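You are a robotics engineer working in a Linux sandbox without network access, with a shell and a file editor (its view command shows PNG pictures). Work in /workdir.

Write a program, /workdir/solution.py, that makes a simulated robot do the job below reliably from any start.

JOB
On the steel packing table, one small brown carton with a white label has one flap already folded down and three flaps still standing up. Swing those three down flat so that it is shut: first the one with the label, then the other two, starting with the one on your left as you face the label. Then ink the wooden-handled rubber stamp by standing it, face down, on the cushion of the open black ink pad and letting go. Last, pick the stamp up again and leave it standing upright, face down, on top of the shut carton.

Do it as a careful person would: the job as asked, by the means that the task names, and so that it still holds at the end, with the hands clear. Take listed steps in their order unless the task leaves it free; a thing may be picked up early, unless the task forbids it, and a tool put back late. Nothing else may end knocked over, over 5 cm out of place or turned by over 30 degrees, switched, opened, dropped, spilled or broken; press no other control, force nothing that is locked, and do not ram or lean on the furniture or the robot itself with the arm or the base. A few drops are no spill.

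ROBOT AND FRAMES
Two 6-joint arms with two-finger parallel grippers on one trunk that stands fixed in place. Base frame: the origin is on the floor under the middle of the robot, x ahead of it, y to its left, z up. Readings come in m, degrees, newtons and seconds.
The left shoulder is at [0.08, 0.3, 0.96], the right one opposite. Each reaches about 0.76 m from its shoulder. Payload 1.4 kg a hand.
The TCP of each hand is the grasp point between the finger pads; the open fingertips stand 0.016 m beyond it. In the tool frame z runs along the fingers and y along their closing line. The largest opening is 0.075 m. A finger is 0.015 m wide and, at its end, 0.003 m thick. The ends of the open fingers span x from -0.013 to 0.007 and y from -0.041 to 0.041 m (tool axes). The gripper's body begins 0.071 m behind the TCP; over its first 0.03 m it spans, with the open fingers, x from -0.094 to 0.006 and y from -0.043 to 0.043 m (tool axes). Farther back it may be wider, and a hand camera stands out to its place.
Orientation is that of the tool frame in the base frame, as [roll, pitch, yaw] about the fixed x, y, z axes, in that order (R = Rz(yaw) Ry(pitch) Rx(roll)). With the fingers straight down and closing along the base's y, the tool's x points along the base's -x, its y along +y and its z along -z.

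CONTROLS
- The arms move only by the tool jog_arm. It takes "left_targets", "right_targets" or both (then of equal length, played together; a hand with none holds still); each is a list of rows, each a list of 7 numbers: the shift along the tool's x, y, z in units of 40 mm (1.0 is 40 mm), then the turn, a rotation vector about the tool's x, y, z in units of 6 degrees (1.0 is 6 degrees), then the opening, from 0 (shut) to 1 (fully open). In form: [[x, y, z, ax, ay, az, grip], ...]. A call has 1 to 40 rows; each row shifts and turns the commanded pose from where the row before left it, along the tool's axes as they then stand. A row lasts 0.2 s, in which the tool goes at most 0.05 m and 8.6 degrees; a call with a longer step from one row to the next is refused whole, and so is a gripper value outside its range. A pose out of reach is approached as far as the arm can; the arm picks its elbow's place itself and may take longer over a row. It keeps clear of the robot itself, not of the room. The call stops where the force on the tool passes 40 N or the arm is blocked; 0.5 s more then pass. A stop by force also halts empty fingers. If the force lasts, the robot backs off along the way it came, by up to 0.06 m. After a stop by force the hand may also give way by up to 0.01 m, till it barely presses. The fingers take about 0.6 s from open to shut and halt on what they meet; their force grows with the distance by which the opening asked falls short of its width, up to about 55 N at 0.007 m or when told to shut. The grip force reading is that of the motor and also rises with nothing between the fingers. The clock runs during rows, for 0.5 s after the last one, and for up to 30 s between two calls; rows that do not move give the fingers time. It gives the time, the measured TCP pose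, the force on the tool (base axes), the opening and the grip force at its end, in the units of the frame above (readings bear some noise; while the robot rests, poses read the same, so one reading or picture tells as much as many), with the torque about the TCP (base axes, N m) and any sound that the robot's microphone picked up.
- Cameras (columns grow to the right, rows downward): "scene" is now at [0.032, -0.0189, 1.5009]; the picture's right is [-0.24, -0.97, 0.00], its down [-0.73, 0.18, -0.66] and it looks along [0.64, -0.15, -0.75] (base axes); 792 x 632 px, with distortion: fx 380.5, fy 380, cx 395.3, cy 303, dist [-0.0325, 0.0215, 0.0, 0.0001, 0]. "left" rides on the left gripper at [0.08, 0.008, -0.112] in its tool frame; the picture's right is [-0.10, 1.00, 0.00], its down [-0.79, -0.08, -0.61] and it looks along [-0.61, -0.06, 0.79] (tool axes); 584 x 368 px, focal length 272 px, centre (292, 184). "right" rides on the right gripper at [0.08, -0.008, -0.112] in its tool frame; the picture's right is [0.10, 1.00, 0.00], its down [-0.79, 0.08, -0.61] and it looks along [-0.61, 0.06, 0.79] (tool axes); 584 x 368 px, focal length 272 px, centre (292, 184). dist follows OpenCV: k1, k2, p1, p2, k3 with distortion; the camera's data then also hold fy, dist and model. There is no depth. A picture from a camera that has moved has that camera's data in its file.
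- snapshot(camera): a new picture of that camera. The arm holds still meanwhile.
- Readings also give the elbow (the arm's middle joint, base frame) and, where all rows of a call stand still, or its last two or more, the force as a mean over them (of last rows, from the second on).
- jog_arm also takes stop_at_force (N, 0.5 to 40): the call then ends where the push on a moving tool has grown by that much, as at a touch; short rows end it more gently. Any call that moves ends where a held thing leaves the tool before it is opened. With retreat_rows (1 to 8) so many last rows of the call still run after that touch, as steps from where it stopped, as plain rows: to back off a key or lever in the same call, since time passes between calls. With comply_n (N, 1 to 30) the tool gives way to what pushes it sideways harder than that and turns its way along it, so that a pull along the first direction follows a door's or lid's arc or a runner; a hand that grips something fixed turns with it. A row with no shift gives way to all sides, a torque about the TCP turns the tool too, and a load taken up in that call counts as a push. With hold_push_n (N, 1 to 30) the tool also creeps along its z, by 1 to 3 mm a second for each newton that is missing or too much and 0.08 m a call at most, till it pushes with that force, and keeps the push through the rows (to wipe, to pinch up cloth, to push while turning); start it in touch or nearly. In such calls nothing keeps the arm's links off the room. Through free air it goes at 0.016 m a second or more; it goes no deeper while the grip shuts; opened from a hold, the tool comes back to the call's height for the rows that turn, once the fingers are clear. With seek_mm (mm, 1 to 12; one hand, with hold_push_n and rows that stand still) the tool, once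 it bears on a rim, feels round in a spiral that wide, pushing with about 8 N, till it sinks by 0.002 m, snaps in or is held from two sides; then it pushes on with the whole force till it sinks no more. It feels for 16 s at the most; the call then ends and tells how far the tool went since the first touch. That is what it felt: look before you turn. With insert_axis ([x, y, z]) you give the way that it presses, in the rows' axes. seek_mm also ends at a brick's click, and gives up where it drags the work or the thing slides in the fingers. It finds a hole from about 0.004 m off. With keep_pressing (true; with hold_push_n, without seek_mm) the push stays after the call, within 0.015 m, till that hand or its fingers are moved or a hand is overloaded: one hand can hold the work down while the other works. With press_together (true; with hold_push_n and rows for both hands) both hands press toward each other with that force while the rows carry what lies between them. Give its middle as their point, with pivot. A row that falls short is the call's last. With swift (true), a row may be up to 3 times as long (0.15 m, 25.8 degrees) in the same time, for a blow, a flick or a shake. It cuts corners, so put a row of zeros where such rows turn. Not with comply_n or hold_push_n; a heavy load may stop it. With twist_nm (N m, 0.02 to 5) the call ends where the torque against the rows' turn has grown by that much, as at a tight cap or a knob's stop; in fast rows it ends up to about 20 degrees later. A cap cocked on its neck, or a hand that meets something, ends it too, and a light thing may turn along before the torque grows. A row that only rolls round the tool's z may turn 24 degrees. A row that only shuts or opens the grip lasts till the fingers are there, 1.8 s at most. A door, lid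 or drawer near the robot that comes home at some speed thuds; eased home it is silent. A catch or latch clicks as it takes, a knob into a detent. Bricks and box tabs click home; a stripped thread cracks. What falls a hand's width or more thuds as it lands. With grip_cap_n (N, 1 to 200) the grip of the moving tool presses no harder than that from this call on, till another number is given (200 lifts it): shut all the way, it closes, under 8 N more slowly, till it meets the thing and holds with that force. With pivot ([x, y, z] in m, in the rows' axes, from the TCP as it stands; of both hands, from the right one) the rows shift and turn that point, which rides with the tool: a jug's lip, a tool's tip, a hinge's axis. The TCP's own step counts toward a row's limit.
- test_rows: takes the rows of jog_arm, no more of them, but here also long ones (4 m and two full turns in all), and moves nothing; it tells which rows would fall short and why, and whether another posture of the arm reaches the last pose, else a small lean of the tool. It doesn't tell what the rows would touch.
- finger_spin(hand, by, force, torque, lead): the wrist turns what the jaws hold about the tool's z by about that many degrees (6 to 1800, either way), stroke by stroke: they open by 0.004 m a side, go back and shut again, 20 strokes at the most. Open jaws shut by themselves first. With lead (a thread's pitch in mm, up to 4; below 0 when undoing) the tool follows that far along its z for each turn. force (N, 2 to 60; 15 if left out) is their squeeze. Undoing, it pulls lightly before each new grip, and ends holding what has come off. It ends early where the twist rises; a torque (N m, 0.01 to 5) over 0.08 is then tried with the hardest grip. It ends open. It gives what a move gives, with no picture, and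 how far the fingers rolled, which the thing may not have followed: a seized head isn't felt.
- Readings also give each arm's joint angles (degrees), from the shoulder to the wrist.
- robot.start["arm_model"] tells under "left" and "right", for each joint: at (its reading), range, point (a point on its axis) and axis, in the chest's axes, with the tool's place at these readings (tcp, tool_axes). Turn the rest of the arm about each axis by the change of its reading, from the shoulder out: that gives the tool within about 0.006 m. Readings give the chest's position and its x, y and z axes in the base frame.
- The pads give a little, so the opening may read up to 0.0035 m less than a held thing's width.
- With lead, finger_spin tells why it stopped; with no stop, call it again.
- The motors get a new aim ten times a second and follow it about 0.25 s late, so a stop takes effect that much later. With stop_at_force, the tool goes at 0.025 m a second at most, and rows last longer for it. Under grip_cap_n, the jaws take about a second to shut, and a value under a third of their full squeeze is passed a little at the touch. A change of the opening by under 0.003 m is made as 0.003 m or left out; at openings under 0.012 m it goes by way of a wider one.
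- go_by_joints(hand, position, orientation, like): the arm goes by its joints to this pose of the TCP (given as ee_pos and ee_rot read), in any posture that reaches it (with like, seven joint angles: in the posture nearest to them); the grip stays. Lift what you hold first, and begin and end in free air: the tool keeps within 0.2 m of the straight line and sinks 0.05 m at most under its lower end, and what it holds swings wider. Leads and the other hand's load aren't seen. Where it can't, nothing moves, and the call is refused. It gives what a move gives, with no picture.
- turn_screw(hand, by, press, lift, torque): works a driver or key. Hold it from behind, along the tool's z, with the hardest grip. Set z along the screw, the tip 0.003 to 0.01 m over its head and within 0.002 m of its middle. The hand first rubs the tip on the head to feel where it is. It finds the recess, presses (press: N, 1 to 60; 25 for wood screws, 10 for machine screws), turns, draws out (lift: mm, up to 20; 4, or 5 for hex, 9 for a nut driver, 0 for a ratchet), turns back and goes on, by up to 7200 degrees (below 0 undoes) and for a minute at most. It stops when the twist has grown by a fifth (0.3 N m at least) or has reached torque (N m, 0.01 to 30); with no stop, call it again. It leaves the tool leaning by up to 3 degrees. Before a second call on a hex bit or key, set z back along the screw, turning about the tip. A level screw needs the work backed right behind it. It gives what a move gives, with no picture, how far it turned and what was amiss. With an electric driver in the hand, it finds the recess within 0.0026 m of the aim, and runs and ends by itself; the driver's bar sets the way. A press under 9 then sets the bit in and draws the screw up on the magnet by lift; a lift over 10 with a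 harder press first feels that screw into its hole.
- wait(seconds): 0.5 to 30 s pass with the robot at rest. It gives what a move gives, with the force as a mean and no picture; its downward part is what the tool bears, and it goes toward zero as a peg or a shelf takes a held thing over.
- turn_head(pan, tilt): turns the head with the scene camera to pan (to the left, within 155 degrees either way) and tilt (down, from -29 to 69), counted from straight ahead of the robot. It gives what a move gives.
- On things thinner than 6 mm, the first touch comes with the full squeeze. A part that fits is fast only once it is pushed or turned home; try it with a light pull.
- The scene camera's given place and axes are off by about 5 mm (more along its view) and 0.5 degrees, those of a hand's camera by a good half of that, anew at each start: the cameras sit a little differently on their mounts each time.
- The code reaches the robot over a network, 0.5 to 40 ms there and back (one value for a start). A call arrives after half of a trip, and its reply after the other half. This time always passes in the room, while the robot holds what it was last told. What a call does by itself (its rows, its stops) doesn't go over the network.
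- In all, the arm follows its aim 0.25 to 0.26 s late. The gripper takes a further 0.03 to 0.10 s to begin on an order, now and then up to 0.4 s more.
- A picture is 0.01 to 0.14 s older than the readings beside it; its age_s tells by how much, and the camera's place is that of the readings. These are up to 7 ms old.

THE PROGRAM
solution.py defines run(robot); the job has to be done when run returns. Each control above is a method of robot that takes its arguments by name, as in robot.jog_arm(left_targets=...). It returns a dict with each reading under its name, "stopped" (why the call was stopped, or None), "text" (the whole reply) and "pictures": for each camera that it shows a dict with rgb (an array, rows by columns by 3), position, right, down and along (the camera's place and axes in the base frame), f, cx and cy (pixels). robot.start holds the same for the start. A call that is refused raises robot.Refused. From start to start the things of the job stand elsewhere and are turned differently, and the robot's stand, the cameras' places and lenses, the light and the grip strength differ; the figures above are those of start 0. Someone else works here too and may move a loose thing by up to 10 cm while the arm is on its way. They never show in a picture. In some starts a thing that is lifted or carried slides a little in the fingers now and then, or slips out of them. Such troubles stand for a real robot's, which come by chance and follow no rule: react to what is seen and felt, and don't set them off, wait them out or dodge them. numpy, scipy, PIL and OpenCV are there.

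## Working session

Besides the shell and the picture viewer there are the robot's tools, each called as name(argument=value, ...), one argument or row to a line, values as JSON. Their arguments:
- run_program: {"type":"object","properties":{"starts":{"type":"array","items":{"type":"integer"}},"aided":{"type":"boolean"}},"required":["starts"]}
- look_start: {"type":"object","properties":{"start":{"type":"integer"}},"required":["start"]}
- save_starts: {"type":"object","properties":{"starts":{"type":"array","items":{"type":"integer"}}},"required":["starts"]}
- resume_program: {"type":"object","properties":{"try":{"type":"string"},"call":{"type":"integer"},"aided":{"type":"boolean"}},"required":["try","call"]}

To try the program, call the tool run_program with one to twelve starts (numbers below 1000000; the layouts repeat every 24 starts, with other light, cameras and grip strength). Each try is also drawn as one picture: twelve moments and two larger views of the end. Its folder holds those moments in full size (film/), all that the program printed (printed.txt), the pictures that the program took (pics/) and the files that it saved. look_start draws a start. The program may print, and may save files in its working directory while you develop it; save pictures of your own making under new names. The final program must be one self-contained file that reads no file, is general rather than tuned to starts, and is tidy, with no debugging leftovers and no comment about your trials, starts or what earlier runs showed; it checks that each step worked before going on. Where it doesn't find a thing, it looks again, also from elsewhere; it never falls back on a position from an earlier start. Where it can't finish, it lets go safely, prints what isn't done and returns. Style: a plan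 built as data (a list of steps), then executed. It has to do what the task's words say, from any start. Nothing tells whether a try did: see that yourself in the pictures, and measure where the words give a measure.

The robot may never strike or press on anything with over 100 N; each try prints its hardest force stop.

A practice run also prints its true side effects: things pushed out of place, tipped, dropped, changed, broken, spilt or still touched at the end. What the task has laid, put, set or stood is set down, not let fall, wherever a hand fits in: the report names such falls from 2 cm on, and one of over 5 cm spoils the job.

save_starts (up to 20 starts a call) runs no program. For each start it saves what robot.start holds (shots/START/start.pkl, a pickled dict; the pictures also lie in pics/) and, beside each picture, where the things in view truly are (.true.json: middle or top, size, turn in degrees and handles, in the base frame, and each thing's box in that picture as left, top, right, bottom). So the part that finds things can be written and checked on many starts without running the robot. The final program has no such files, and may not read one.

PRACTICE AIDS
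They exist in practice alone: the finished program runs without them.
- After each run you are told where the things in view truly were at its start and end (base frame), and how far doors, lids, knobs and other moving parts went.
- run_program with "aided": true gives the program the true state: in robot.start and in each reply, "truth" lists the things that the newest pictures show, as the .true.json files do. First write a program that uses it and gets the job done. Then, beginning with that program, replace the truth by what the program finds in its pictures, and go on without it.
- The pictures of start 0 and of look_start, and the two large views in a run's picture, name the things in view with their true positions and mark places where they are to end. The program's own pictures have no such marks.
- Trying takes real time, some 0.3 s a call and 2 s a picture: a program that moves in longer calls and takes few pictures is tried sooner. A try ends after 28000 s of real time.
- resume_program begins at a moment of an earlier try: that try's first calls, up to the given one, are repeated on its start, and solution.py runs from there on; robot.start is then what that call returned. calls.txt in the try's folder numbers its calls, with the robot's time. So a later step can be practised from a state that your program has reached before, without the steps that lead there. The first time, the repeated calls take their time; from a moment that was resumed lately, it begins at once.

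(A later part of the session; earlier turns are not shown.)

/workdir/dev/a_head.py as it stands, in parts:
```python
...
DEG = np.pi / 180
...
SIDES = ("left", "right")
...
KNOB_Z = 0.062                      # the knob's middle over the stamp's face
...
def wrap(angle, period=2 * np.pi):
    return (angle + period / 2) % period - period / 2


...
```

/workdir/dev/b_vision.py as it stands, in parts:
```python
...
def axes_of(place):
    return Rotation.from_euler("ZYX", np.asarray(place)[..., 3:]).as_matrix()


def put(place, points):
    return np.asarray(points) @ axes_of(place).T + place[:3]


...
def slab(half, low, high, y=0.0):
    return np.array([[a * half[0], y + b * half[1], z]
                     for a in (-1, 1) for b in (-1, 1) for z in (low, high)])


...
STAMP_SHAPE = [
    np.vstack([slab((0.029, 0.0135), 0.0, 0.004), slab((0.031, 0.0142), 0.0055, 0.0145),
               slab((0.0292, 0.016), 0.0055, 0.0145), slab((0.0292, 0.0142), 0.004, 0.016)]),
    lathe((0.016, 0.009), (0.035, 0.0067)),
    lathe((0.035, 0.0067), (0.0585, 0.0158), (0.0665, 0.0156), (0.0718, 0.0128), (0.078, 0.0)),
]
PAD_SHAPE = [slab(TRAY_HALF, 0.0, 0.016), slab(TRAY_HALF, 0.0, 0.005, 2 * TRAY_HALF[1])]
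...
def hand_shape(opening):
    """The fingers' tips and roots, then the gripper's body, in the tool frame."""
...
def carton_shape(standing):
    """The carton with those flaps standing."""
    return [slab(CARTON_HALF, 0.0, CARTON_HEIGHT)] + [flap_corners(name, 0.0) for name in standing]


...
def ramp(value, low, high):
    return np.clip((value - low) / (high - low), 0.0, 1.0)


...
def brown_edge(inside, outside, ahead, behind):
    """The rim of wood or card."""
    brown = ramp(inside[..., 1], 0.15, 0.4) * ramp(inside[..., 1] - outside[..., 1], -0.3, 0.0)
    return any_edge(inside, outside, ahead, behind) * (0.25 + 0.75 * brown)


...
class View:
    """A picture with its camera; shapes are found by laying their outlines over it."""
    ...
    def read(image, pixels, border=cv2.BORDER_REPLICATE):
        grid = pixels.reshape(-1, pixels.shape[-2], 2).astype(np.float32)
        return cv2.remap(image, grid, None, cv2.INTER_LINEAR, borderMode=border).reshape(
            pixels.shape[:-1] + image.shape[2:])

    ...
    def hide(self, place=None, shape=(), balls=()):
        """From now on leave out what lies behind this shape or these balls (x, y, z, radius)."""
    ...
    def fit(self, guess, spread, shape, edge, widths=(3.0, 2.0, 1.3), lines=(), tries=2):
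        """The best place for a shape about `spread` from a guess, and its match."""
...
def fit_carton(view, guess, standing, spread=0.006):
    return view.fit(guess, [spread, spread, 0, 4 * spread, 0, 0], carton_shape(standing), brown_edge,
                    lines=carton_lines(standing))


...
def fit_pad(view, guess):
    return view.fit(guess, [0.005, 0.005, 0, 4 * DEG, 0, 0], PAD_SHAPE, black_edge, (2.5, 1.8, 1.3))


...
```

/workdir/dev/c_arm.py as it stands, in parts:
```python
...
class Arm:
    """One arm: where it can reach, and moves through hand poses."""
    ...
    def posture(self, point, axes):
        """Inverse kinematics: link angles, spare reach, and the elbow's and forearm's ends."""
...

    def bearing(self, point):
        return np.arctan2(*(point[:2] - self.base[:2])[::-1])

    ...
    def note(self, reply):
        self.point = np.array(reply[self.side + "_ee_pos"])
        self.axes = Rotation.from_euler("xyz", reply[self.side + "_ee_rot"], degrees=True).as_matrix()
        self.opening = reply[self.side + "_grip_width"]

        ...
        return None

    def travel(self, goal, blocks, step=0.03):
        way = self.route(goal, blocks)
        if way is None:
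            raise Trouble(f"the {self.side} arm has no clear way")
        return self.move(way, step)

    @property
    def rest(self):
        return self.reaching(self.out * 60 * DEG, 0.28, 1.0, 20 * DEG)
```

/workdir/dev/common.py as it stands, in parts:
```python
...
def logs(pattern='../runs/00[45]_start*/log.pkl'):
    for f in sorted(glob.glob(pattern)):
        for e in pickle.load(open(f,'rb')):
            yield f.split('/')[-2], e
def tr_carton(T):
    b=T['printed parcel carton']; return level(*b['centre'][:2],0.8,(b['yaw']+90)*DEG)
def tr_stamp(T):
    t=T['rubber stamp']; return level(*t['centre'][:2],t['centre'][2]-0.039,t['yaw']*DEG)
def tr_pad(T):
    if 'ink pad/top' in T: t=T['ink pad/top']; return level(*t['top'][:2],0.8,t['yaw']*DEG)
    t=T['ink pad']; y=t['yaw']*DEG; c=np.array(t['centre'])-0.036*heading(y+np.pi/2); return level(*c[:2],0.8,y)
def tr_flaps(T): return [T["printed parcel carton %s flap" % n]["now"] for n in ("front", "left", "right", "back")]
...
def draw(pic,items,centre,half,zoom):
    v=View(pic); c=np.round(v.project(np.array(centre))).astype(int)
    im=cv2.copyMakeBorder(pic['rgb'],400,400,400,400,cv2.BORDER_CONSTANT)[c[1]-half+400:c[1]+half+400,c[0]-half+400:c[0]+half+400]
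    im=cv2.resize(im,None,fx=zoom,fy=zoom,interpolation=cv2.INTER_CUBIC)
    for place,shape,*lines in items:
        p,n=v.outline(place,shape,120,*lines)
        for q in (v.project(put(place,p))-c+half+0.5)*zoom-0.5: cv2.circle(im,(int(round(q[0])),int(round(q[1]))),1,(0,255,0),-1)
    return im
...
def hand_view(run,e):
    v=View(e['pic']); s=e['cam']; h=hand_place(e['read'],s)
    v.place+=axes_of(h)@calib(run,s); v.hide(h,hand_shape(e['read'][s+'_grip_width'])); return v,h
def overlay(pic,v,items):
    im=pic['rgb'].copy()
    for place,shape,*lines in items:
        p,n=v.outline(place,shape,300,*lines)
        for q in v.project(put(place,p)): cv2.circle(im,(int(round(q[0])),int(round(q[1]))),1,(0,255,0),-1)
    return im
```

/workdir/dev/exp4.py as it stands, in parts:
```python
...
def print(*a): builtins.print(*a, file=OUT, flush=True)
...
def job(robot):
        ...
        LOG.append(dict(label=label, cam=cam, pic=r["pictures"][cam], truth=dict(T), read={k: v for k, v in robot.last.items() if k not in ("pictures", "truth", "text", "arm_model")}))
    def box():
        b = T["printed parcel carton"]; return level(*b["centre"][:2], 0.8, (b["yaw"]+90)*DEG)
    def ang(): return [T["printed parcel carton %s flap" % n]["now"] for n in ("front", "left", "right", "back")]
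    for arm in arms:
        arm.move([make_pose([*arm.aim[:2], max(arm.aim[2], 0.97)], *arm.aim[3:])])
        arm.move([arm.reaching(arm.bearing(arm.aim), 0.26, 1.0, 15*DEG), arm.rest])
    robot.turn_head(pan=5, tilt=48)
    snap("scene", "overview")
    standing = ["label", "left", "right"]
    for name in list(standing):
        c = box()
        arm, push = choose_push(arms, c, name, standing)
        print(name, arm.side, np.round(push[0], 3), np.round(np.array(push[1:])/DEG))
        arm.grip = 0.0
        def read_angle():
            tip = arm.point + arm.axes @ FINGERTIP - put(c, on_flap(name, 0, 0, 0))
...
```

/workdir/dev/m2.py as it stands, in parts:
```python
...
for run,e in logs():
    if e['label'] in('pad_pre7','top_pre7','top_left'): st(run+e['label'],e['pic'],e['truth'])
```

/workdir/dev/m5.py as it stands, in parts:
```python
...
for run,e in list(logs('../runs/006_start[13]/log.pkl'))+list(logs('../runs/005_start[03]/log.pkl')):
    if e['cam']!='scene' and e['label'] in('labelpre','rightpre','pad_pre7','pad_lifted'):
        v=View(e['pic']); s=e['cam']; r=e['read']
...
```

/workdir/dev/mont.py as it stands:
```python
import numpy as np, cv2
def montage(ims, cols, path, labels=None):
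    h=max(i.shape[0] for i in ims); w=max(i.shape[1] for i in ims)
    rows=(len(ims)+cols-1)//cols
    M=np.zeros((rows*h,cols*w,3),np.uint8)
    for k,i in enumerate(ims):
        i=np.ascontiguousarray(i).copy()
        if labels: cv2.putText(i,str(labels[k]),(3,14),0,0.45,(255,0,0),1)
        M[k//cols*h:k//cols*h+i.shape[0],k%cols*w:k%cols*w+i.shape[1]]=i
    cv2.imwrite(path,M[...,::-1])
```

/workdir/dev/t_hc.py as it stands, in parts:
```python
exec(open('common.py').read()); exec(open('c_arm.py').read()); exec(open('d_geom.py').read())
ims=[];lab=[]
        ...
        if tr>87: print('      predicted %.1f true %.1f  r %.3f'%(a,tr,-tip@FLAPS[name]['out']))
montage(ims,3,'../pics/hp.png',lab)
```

View /workdir/pics/hp.png

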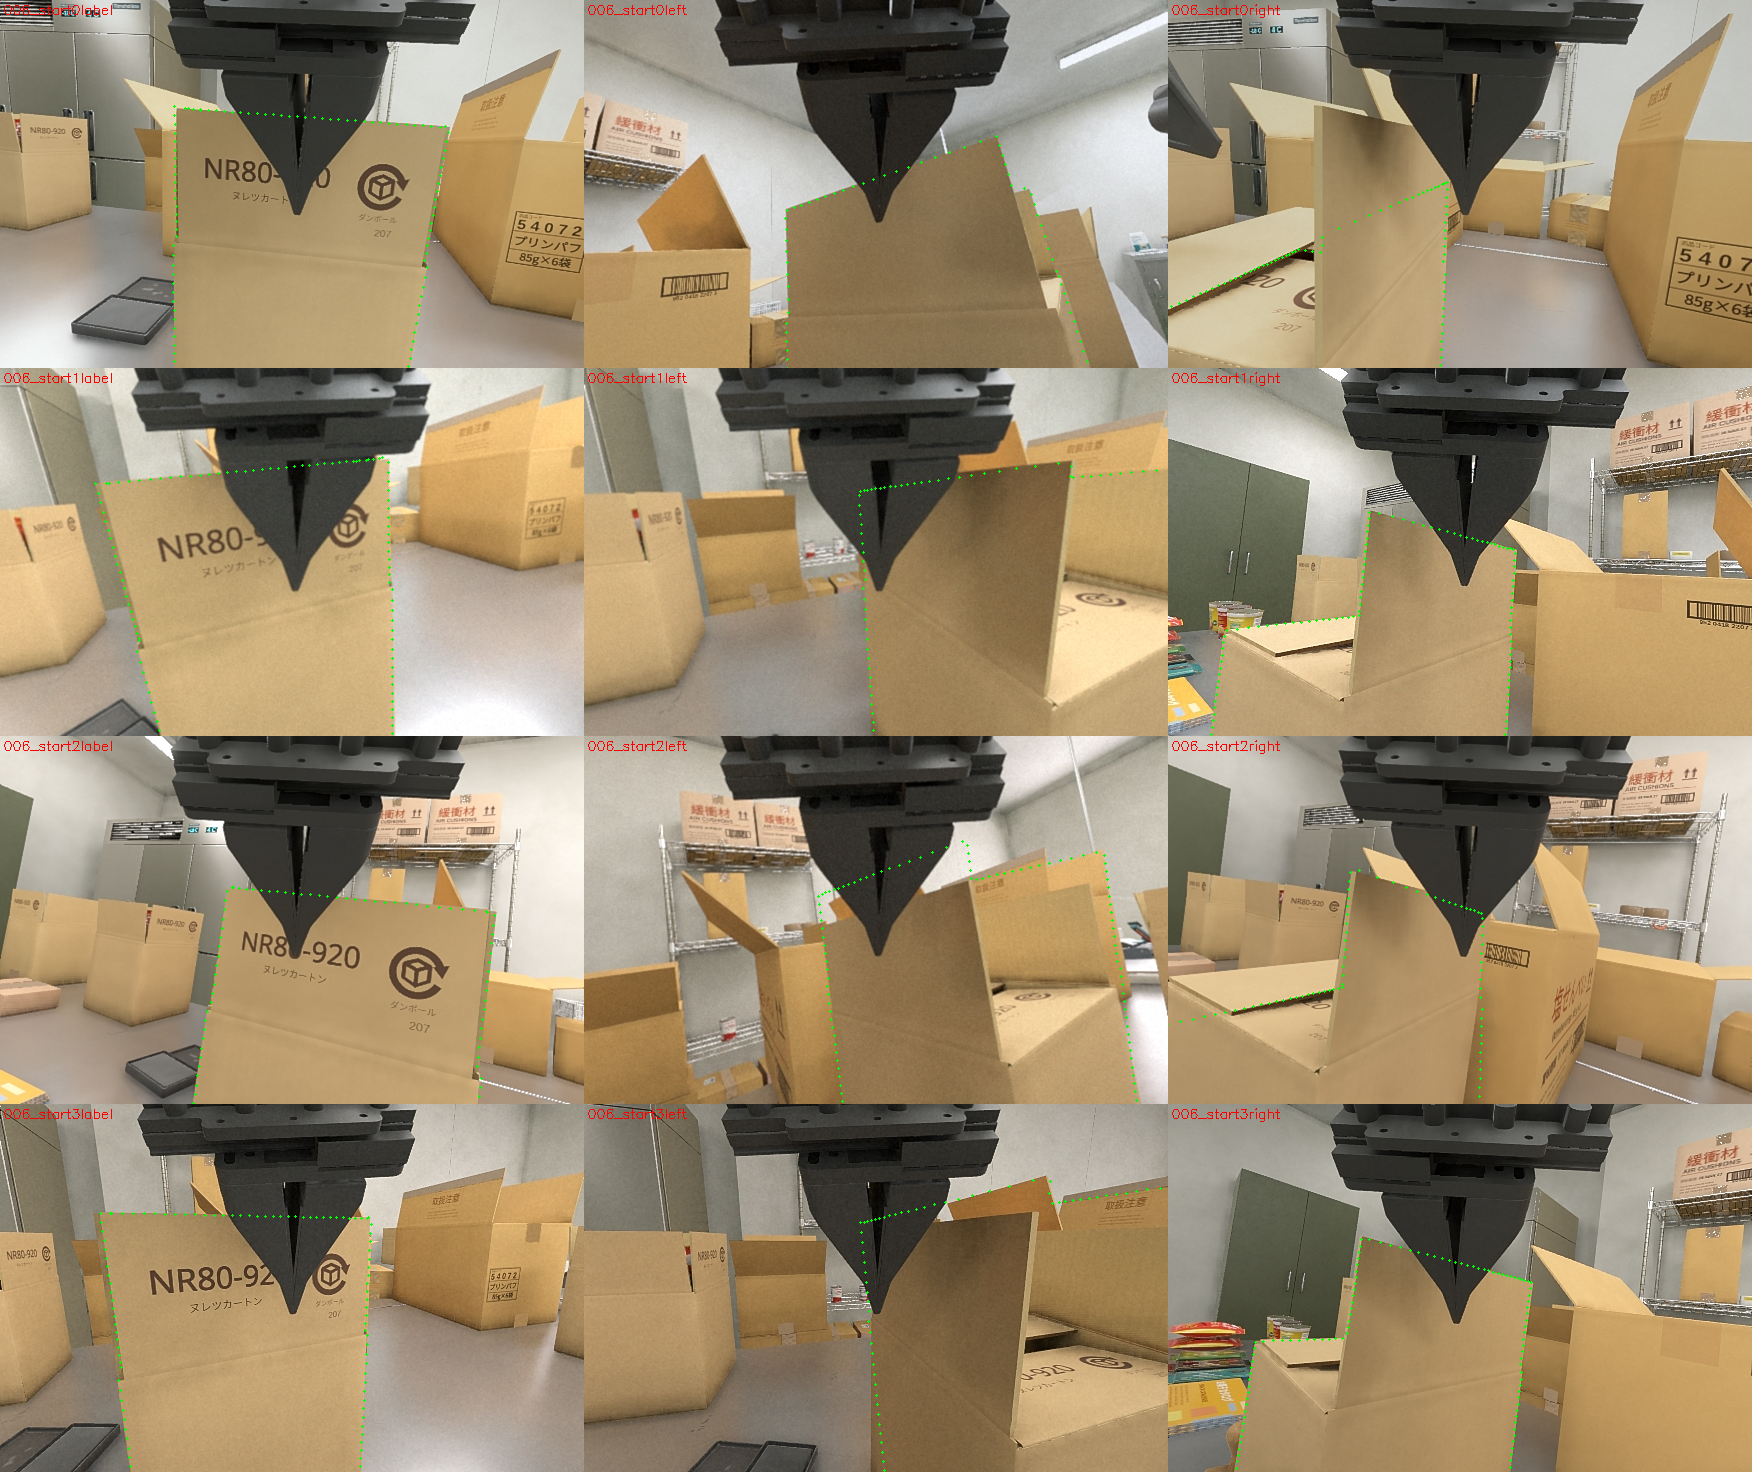

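```bash
cd /workdir/dev; cat > m4.py <<'E'
exec(open('common.py').read())
ims=[];lab=[]
for run,e in list(logs('../runs/005_start*/log.pkl')):
    if e['cam']=='scene' and e['label'] in('label78','label93','left75','left99','right75','right99'):
        c=tr_carton(e['truth'])
        ims.append(draw(e['pic'],[],put(c,[0,0,0.19]),100,1.5));lab.append(run[9:]+' '+str(tr_flaps(e['truth'])[:3]))
montage(ims,6,'../pics/hp.png',lab)
E
python m4.py
```

```text
(no output)
```

View /workdir/pics/hp.png

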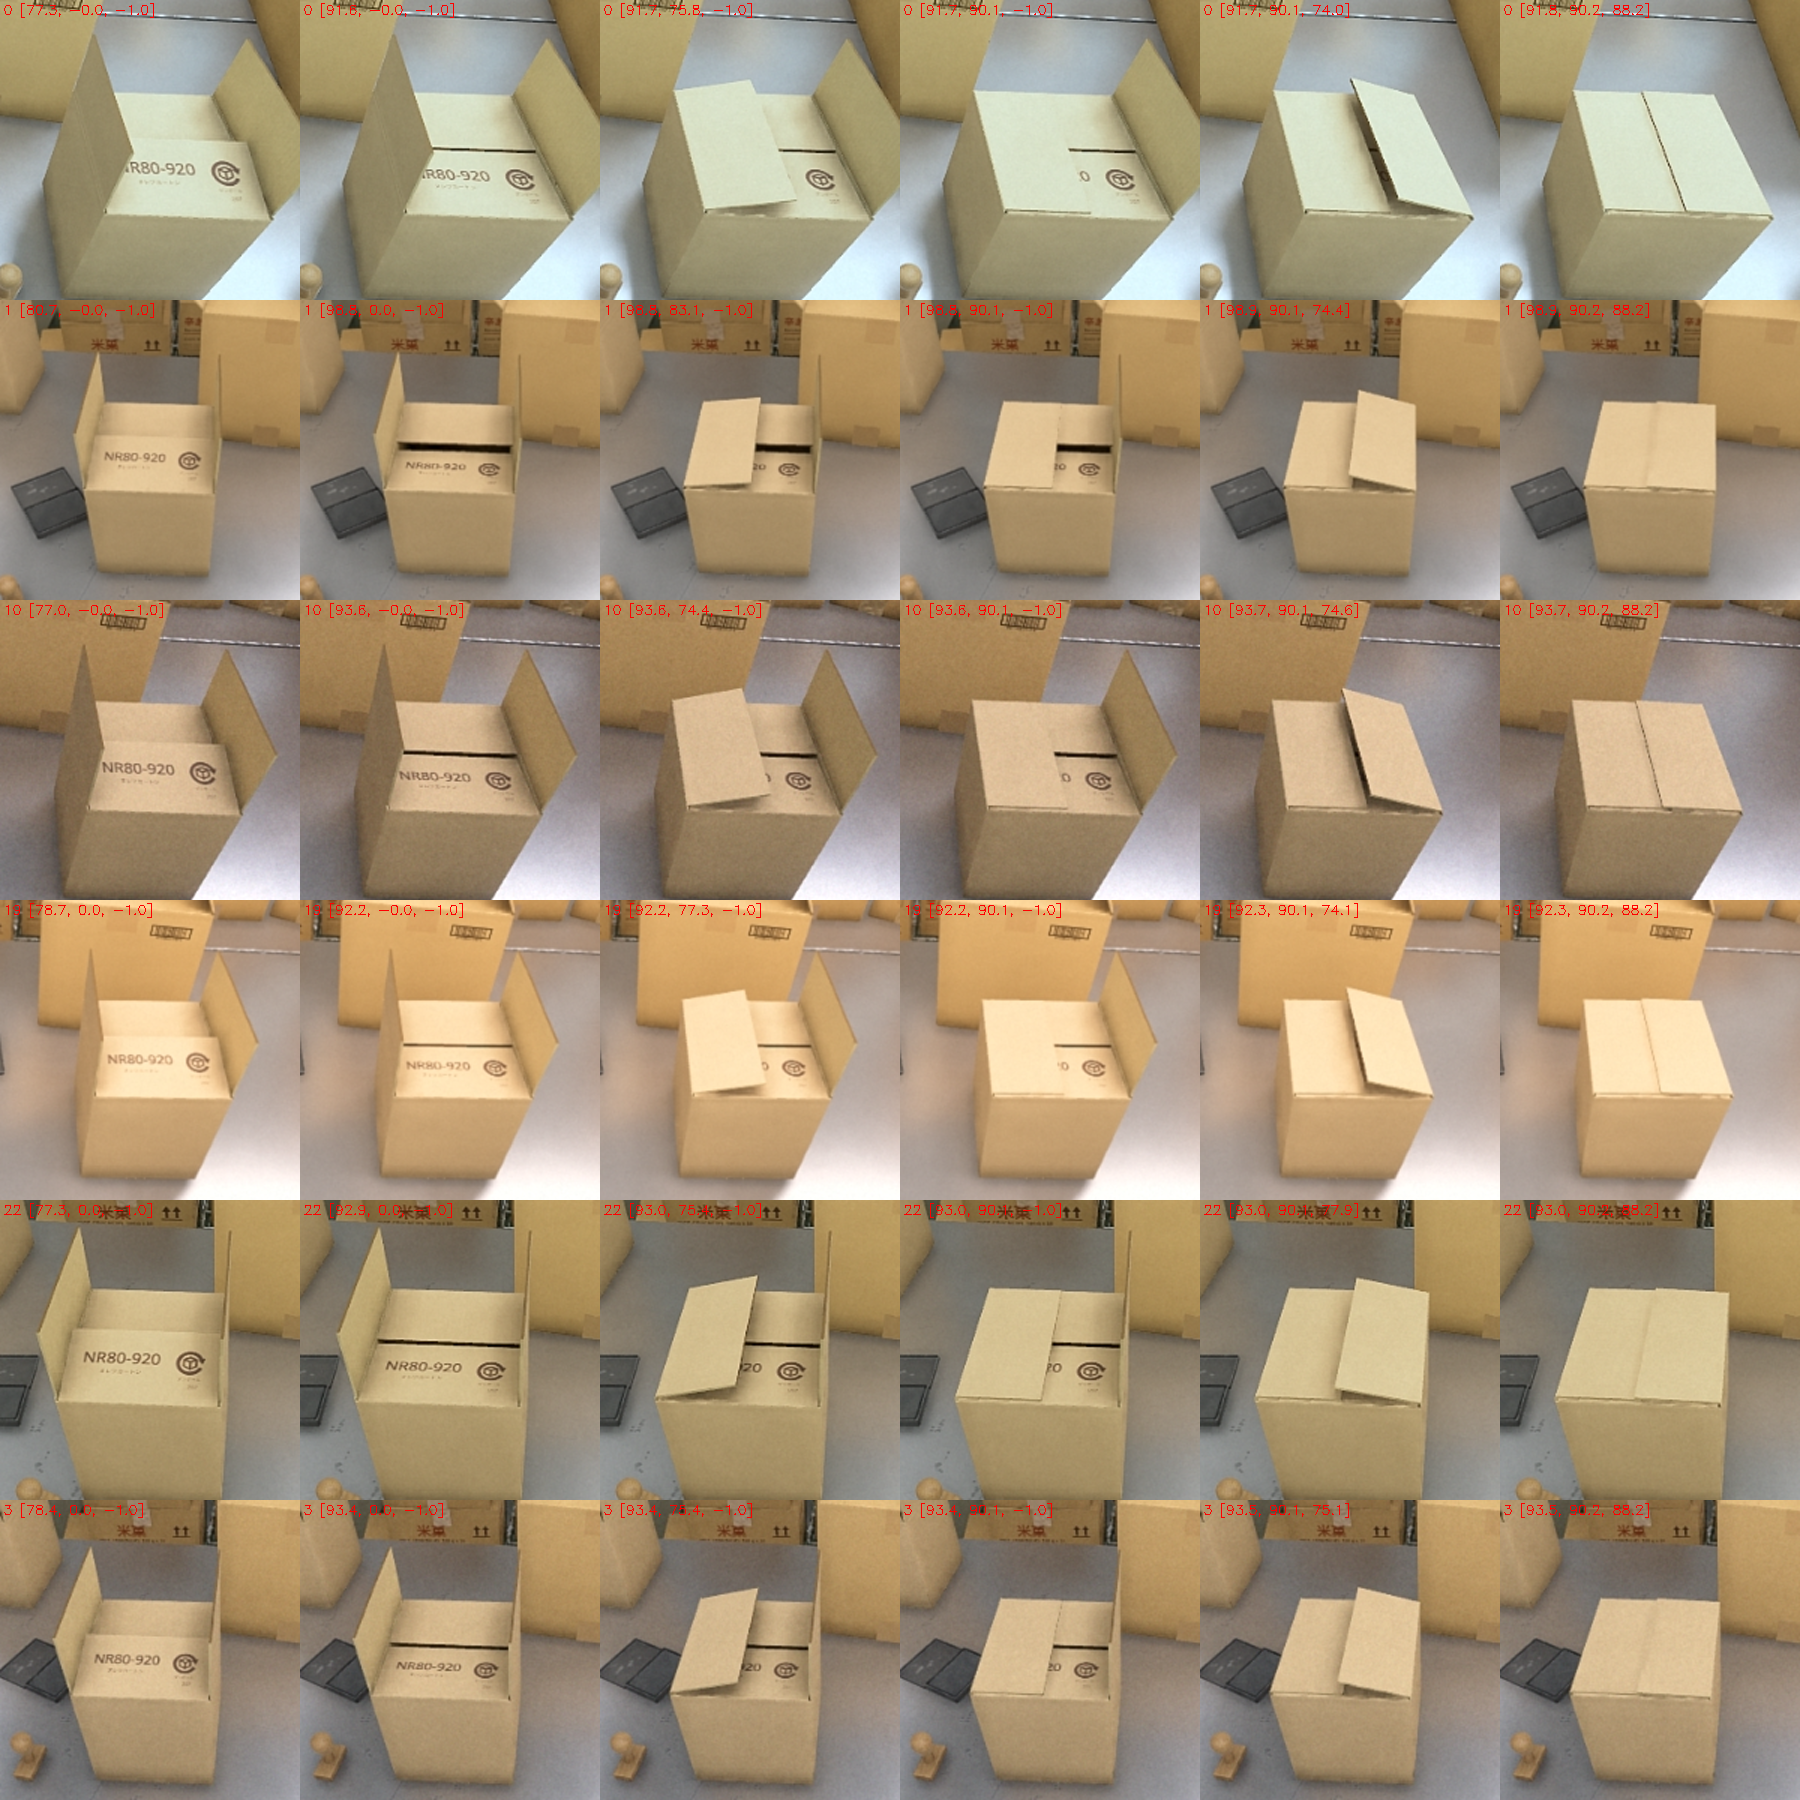

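```bash
cd /workdir/dev; cat > m4.py <<'E'
exec(open('common.py').read())
ims=[];lab=[]
for run,e in list(logs('../runs/005_start*/log.pkl')):
    if e['label'] in('pad_above','pad_lifted','pad_left'):
        if e['cam']=='scene': im=draw(e['pic'],[],put(tr_pad(e['truth']),[0,0,0.03]),56,2.5)
        else: im=cv2.resize(e['pic']['rgb'][::-1,::-1],None,fx=.76,fy=.76,interpolation=cv2.INTER_AREA)
        ims.append(im);lab.append(run[9:]+' '+e['label'])
montage(ims,4,'../pics/hp.png',lab)
E
python m4.py; grep -h "^pad_\|^top_" ../runs/005_start*/out.txt
```

```text
pad_ left [-8. 45.] [-69.  45.]
top_ right [26. 35.] [ 8. 35.]
pad_ left [40. 40.] [-43.  40.]
top_ left [-3. 45.] [-18.  45.]
pad_ left [ 0. 50.] [-39.  50.]
top_ left [-19.  65.] [-45.  65.]
pad_ left [33. 60.] [-43.  60.]
top_ left [-8. 60.] [-40.  60.]
pad_ left [-66.  35.] [51. 35.]
top_ left [11. 35.] [-15.  35.]
pad_ left [14. 45.] [-4. 45.]
top_ left [ 6. 45.] [-11.  45.]
```

View /workdir/pics/hp.png

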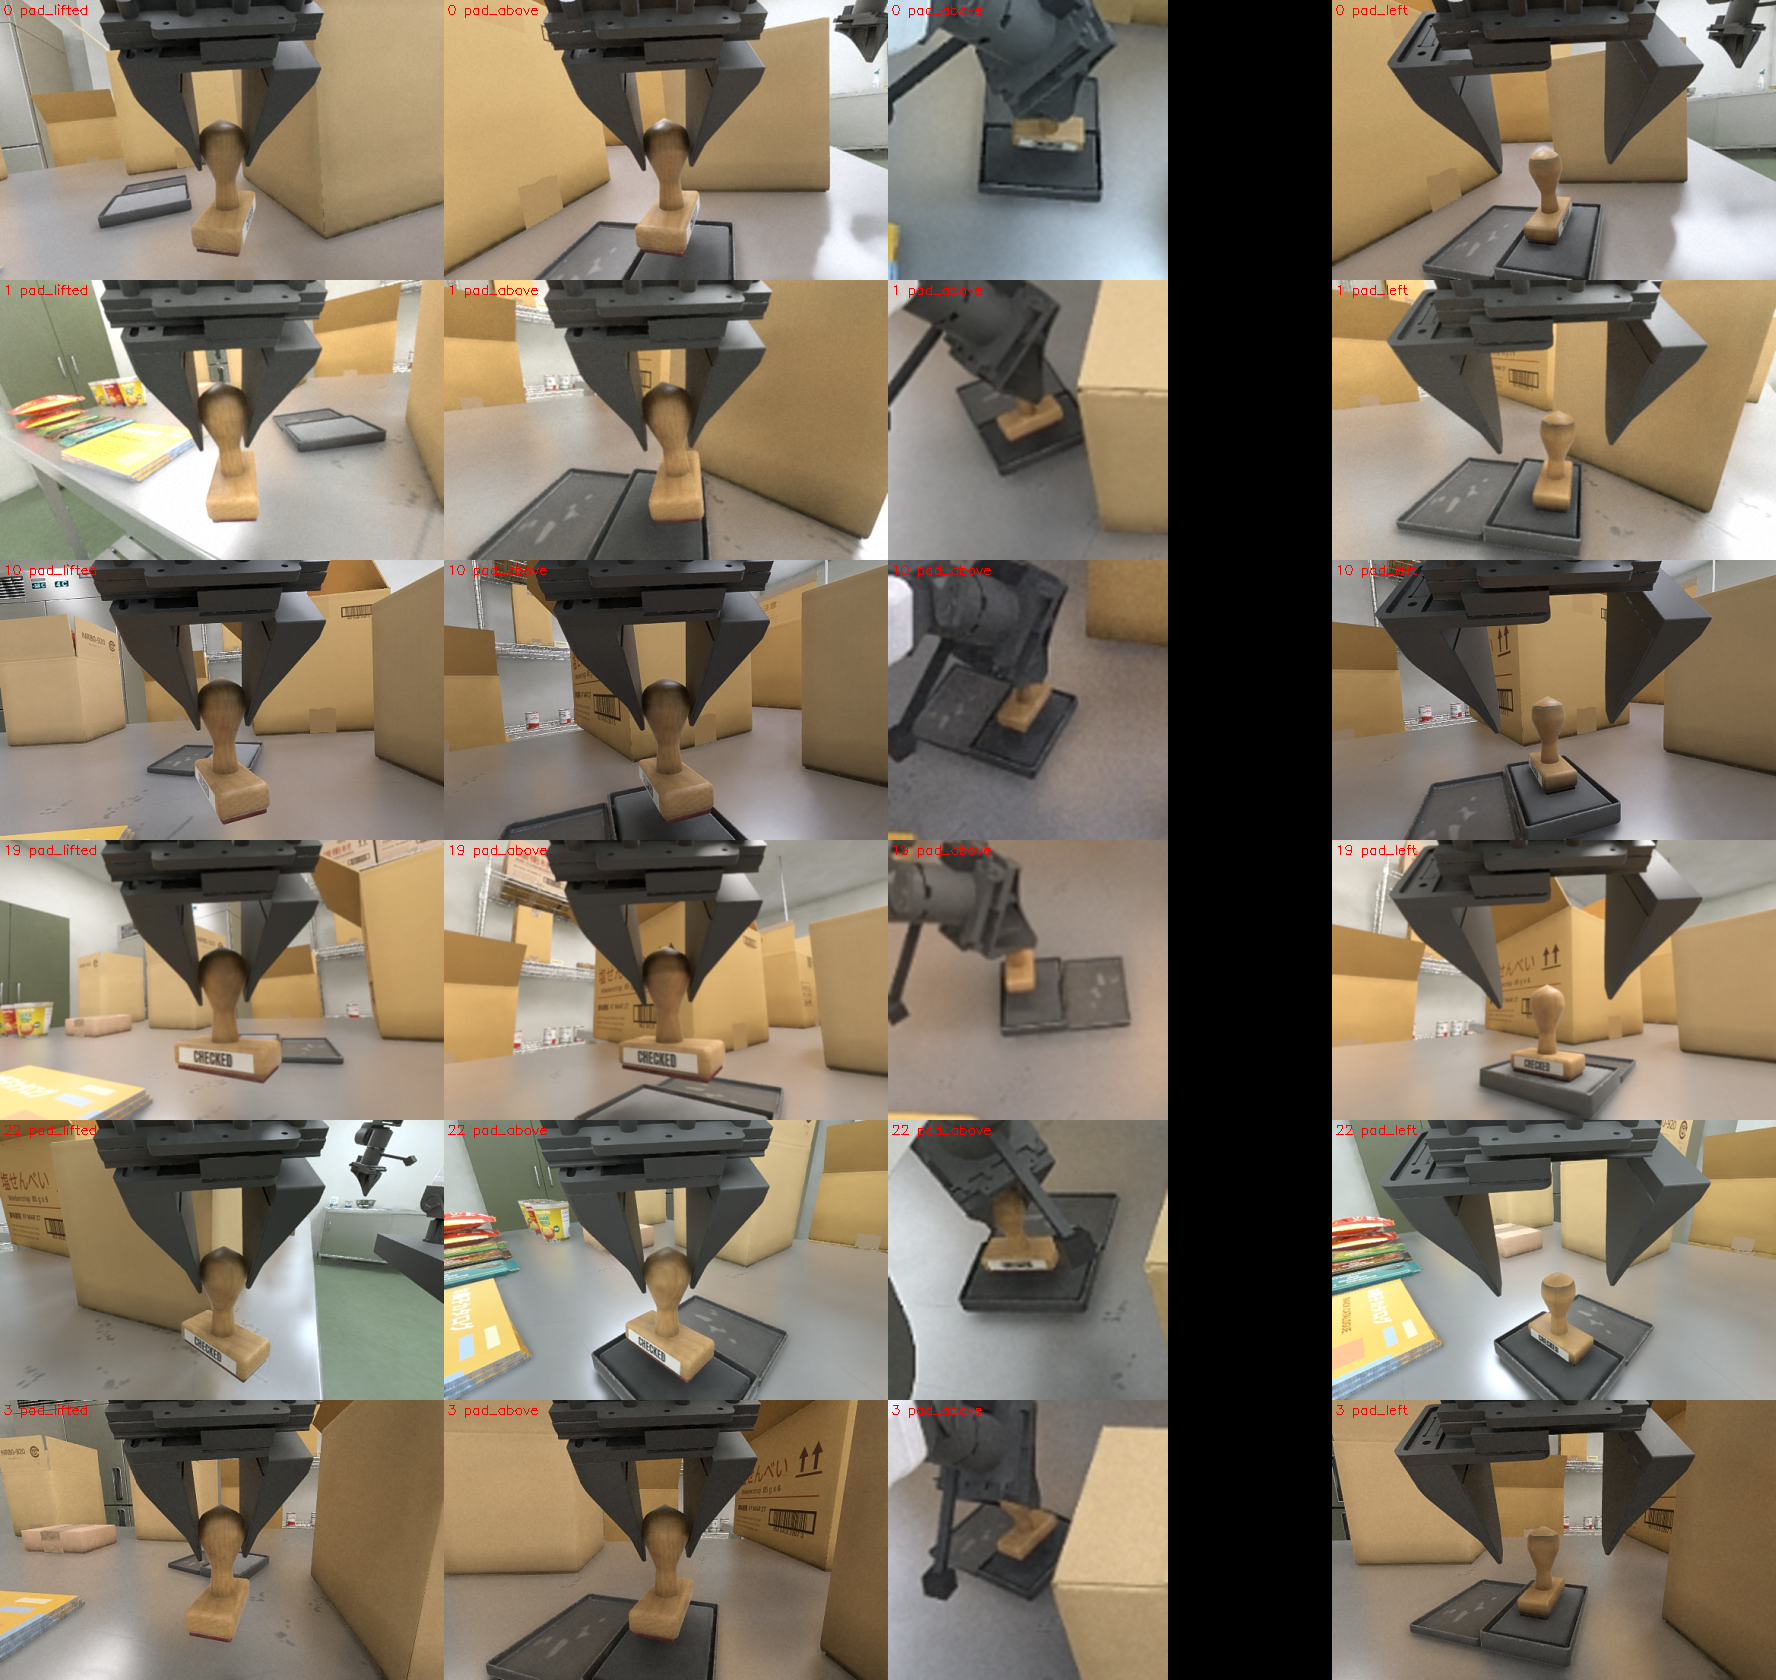

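```bash
cd /workdir/dev; cat > t_hp.py <<'E'
exec(open('common.py').read())
WOOD=[np.vstack([slab((0.031, 0.0142), 0.0055, 0.0145),slab((0.0292, 0.016), 0.0055, 0.0145), slab((0.0292, 0.0142), 0.004, 0.016)])]+STAMP_SHAPE[1:]
def wood_edge(inside,outside,ahead,behind):
    return brown_edge(inside,outside,ahead,behind)*ramp(inside[...,2]-0.5*inside[...,1],0.15,0.03)
def near(v,g,pivot,spread,shape,edge,widths,tries=4):
    local=(pivot-g[:3])@axes_of(g)
    p,m=v.fit(np.r_[pivot,g[3:]],spread,[q-local for q in shape],edge,widths,tries=tries)
    return np.r_[put(p,-local),p[3:]],m
ims=[];lab=[]
rng=np.random.default_rng(1)
for run,e in logs():
    if e['cam']=='scene' or e['label'] not in('pad_left','top_pre7','top_at'): continue
    v,h=hand_view(run,e); s=tr_stamp(e['truth']); pad=tr_pad(e['truth']); out=[run[4:],e['label']]; S=[]
    n=np.r_[rng.normal(0,0.007,2),0,rng.normal(0,0.03),0,0]
    for shape,edge in ((STAMP_SHAPE,brown_edge),(WOOD,wood_edge)):
        S.append(near(v,s+n,put(s+n,[0,0,KNOB_Z]),[.014,.014,.014,6*DEG,4*DEG,4*DEG],shape,edge,(10,6,3.5,2,1.3)))
    v.hide(S[1][0],STAMP_SHAPE)
    P,m=near(v,pad+n,h[:3],[.012,.012,.012,3*DEG,3*DEG,3*DEG],PAD_SHAPE,black_edge,(14,9,5,3,1.6))
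    out.append('pad %.2f %s'%(m,((P[3:]-pad[3:])/DEG).round()))
    tr=(put(s,[0,0,KNOB_Z])-pad[:3])@axes_of(pad)
    for p,m in S: out.append('%.2f %s'%(m,(((put(p,[0,0,KNOB_Z])-P[:3])@axes_of(P)-tr)*1000).round()))
    print(*out,sep=' | ')
    if e['label']!='top_at': ims.append(overlay(e['pic'],v,[(P,PAD_SHAPE),(S[1][0],WOOD)])[::-1,::-1][120:,60:524]); lab.append(run+e['label'])
montage(ims,4,'../pics/hp.png',lab)
E
python t_hp.py | grep -v calib
```

```text
start2 | pad_left | pad 0.51 [ 1. -3. -1.] | 0.50 [-1.  4. -1.] | 0.50 [-0.  2. -1.]
start2 | top_pre7 | pad 0.40 [ 0. -3.  1.] | 0.54 [0. 8. 1.] | 0.54 [0. 7. 1.]
start2 | top_at | pad 0.39 [ 1. -2. -1.] | 0.52 [-1. 10.  2.] | 0.53 [-1.  2.  0.]
start0 | pad_left | pad 0.53 [-1. -2. -1.] | 0.51 [14.  2. -8.] | 0.48 [ 5. -1. -4.]
start0 | top_pre7 | pad 0.51 [-5. -0.  6.] | 0.61 [7. 8. 4.] | 0.54 [ 5. 10.  2.]
start0 | top_at | pad 0.64 [-3. -1.  1.] | 0.59 [  7. -12.   2.] | 0.58 [  7. -13.   2.]
start1 | pad_left | pad 0.53 [-1. -4.  9.] | 0.60 [ 9.  3. -1.] | 0.57 [ 9.  3. -1.]
start1 | top_pre7 | pad 0.48 [-2. -4.  6.] | 0.65 [ 8.  5. -3.] | 0.68 [ 6.  3. -2.]
start1 | top_at | pad 0.47 [-5. -7. -4.] | 0.63 [ -8. -15.  12.] | 0.67 [ -9. -17.  12.]
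start10 | pad_left | pad 0.51 [-3. -2.  3.] | 0.48 [17. -4. -5.] | 0.48 [ 27.  -7. -10.]
start10 | top_pre7 | pad 0.45 [-3.  1.  5.] | 0.46 [13.  2. -2.] | 0.47 [ 7.  4. -4.]
start10 | top_at | pad 0.43 [-3.  1.  5.] | 0.43 [3. 2. 0.] | 0.50 [-2.  2.  0.]
start19 | pad_left | pad 0.49 [-1.  2. -2.] | 0.49 [-5.  6. -2.] | 0.43 [-2.  1. -3.]
start19 | top_pre7 | pad 0.47 [-1.  2. -1.] | 0.57 [-9. 10. -0.] | 0.53 [-5.  8. -0.]
start19 | top_at | pad 0.41 [-2.  1. -1.] | 0.61 [-6.  8. -1.] | 0.55 [-5.  8. -1.]
start22 | pad_left | pad 0.58 [-3.  3. -0.] | 0.61 [-0. -8.  0.] | 0.62 [  2. -10.   2.]
start22 | top_pre7 | pad 0.51 [-3.  3.  1.] | 0.60 [ 1. -1. -1.] | 0.61 [ 1. -4.  0.]
start22 | top_at | pad 0.62 [-4.  2.  0.] | 0.59 [  3. -13.   2.] | 0.59 [  3. -15.   2.]
start3 | pad_left | pad 0.52 [-2. -3.  7.] | 0.59 [13.  6. -4.] | 0.60 [ 9.  4. -3.]
start3 | top_pre7 | pad 0.50 [-2. -2.  5.] | 0.67 [ 4. -3. -1.] | 0.65 [ 2. -4. -0.]
start3 | top_at | pad 0.51 [-2. -3.  5.] | 0.52 [ 8. -3. -1.] | 0.58 [ 4. -5. -1.]
```

View /workdir/pics/hp.png

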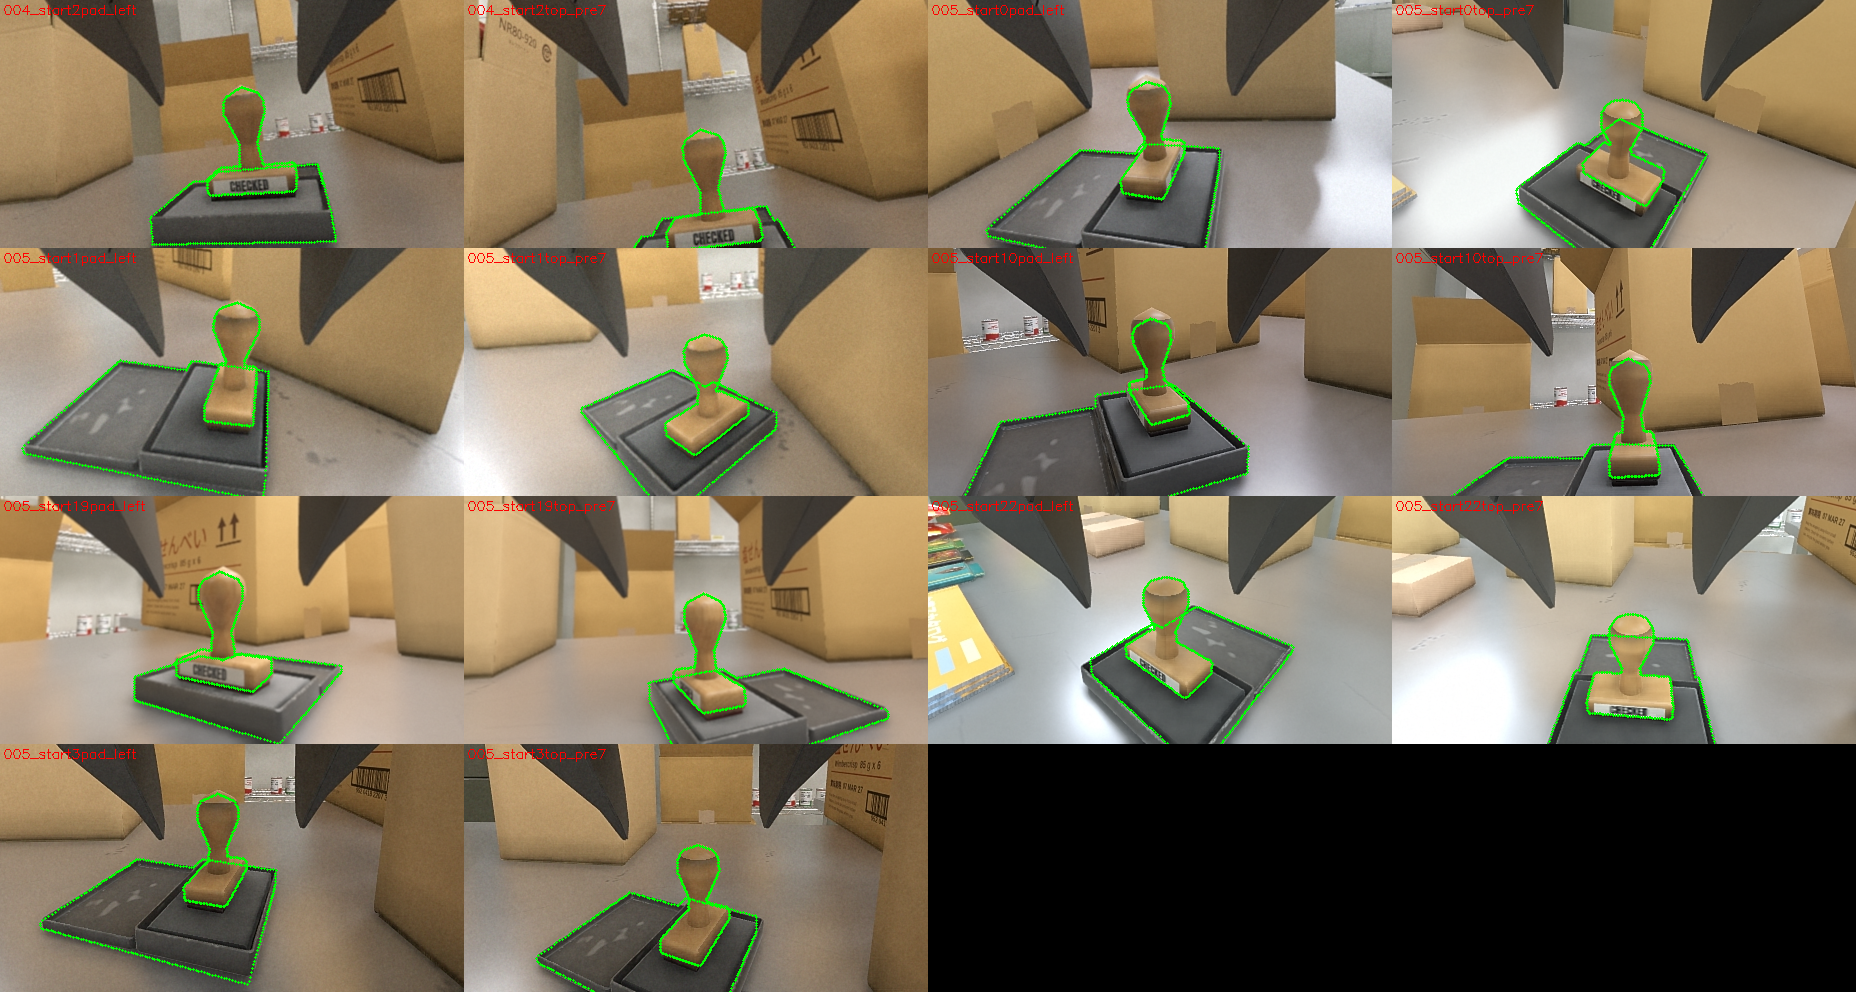

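```bash
cd /workdir/dev; python - <<'E'
s=open('c_arm.py').read()
s=s.replace('''    def bearing(self, point):''','''    @property
    def place(self):
        return np.r_[self.point, Rotation.from_matrix(self.axes).as_euler("ZYX")]

    def balls(self):
        """Balls round the arm as it stands, from the gripper's body to the shoulder."""
        def chain(a, b, radius, count=8):
            return [(*point, radius) for point in np.linspace(a, b, count)]

        elbow, forearm = self.posture(self.point, self.axes)[2]
        body, wrist, camera = put(self.place, [[-0.044, 0, -0.11], self.wrist, [0.09, 0, -0.12]])
        return (chain(body, wrist, 0.045) + chain(body, camera, 0.014) + [(*camera, 0.026)]
                + chain(wrist, forearm, 0.05, 3) + chain(forearm, elbow, 0.055) + chain(elbow, self.base, 0.06))

    def bearing(self, point):''')
open('c_arm.py','w').write(s)
E
cat >> common.py <<'E'
class FakeRobot:
    def __init__(self,S): self.start=S
def arms_for(run,read):
    S=pickle.load(open('../shots/%d/start.pkl'%(int(run.split('start')[1])%24),'rb'))
    A=[Arm(FakeRobot(S),s) for s in SIDES]
    for a in A: a.note(read)
    return A
def scene_view(run,e):
    v=View(e['pic']); A=arms_for(run,e['read'])
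    for a in A: v.hide(a.place,hand_shape(a.opening),a.balls())
    return v,A
E
cat > t_sb.py <<'E'
exec(open('common.py').read()); exec(open('c_arm.py').read())
ims=[];lab=[]
rng=np.random.default_rng(1)
for run,e in logs():
    if e['cam']!='scene' or e['label'] not in('overview','right99','pad_above','pad_done','pad_near'): continue
    v,A=scene_view(run,e); s=tr_stamp(e['truth']); pad=tr_pad(e['truth']); c=tr_carton(e['truth'])
    if e['label']=='overview': C0,m=fit_carton(v,c,['label','left','right'],0.012); continue
    C,mc=fit_carton(v,C0,[],0.006); v.hide(C,carton_shape([]))
    if e['label']=='right99': P0,m=v.fit(pad+C-c,[0.008, 0.008, 0, 4 * DEG, 0, 0], PAD_SHAPE, black_edge, (4,2.5, 1.8, 1.3)); print(run,'pad',round(m,2),((P0-pad)[:2]*1000).round(),'carton',round(mc,2),((C-c)[:2]*1000).round(),((C0-c)[:2]*1000).round()); continue
    g=s+P0-pad+np.r_[rng.normal(0,0.007,2),0,rng.normal(0,0.05),0,0]
    S,m=v.fit(g,[0.012,0.012,0,6*DEG,0,0],STAMP_SHAPE,brown_edge,(4,2.5,1.6,1.1),tries=3)
    im=e['pic']['rgb'].copy(); im[v.open<0.5,2]=140
    v.hide(S,STAMP_SHAPE)
    P,mp=fit_pad(v,P0)
    print('   ',e['label'],'stamp %.2f'%m,(((S-P0)-(s-pad))[:2]*1000).round(),'yaw %.0f'%(wrap(S[3]-s[3],np.pi)/DEG),'tilt',e['truth']['rubber stamp']['tilt'],'pad %.2f'%mp,((P-P0)[:2]*1000).round())
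    ims.append(draw(dict(e['pic'],rgb=im),[(S,STAMP_SHAPE),(P,PAD_SHAPE)],put(pad,[0,0,0.03]),60,2.5)); lab.append(run+e['label'])
montage(ims,6,'../pics/hp.png',lab)
E
python t_sb.py
```

```text
Traceback (most recent call last):
  File "/workdir/dev/t_sb.py", line 10, in <module>
    g=s+P0-pad+np.r_[rng.normal(0,0.007,2),0,rng.normal(0,0.05),0,0]
        ^^
NameError: name 'P0' is not defined. Did you mean: 'C0'?
```

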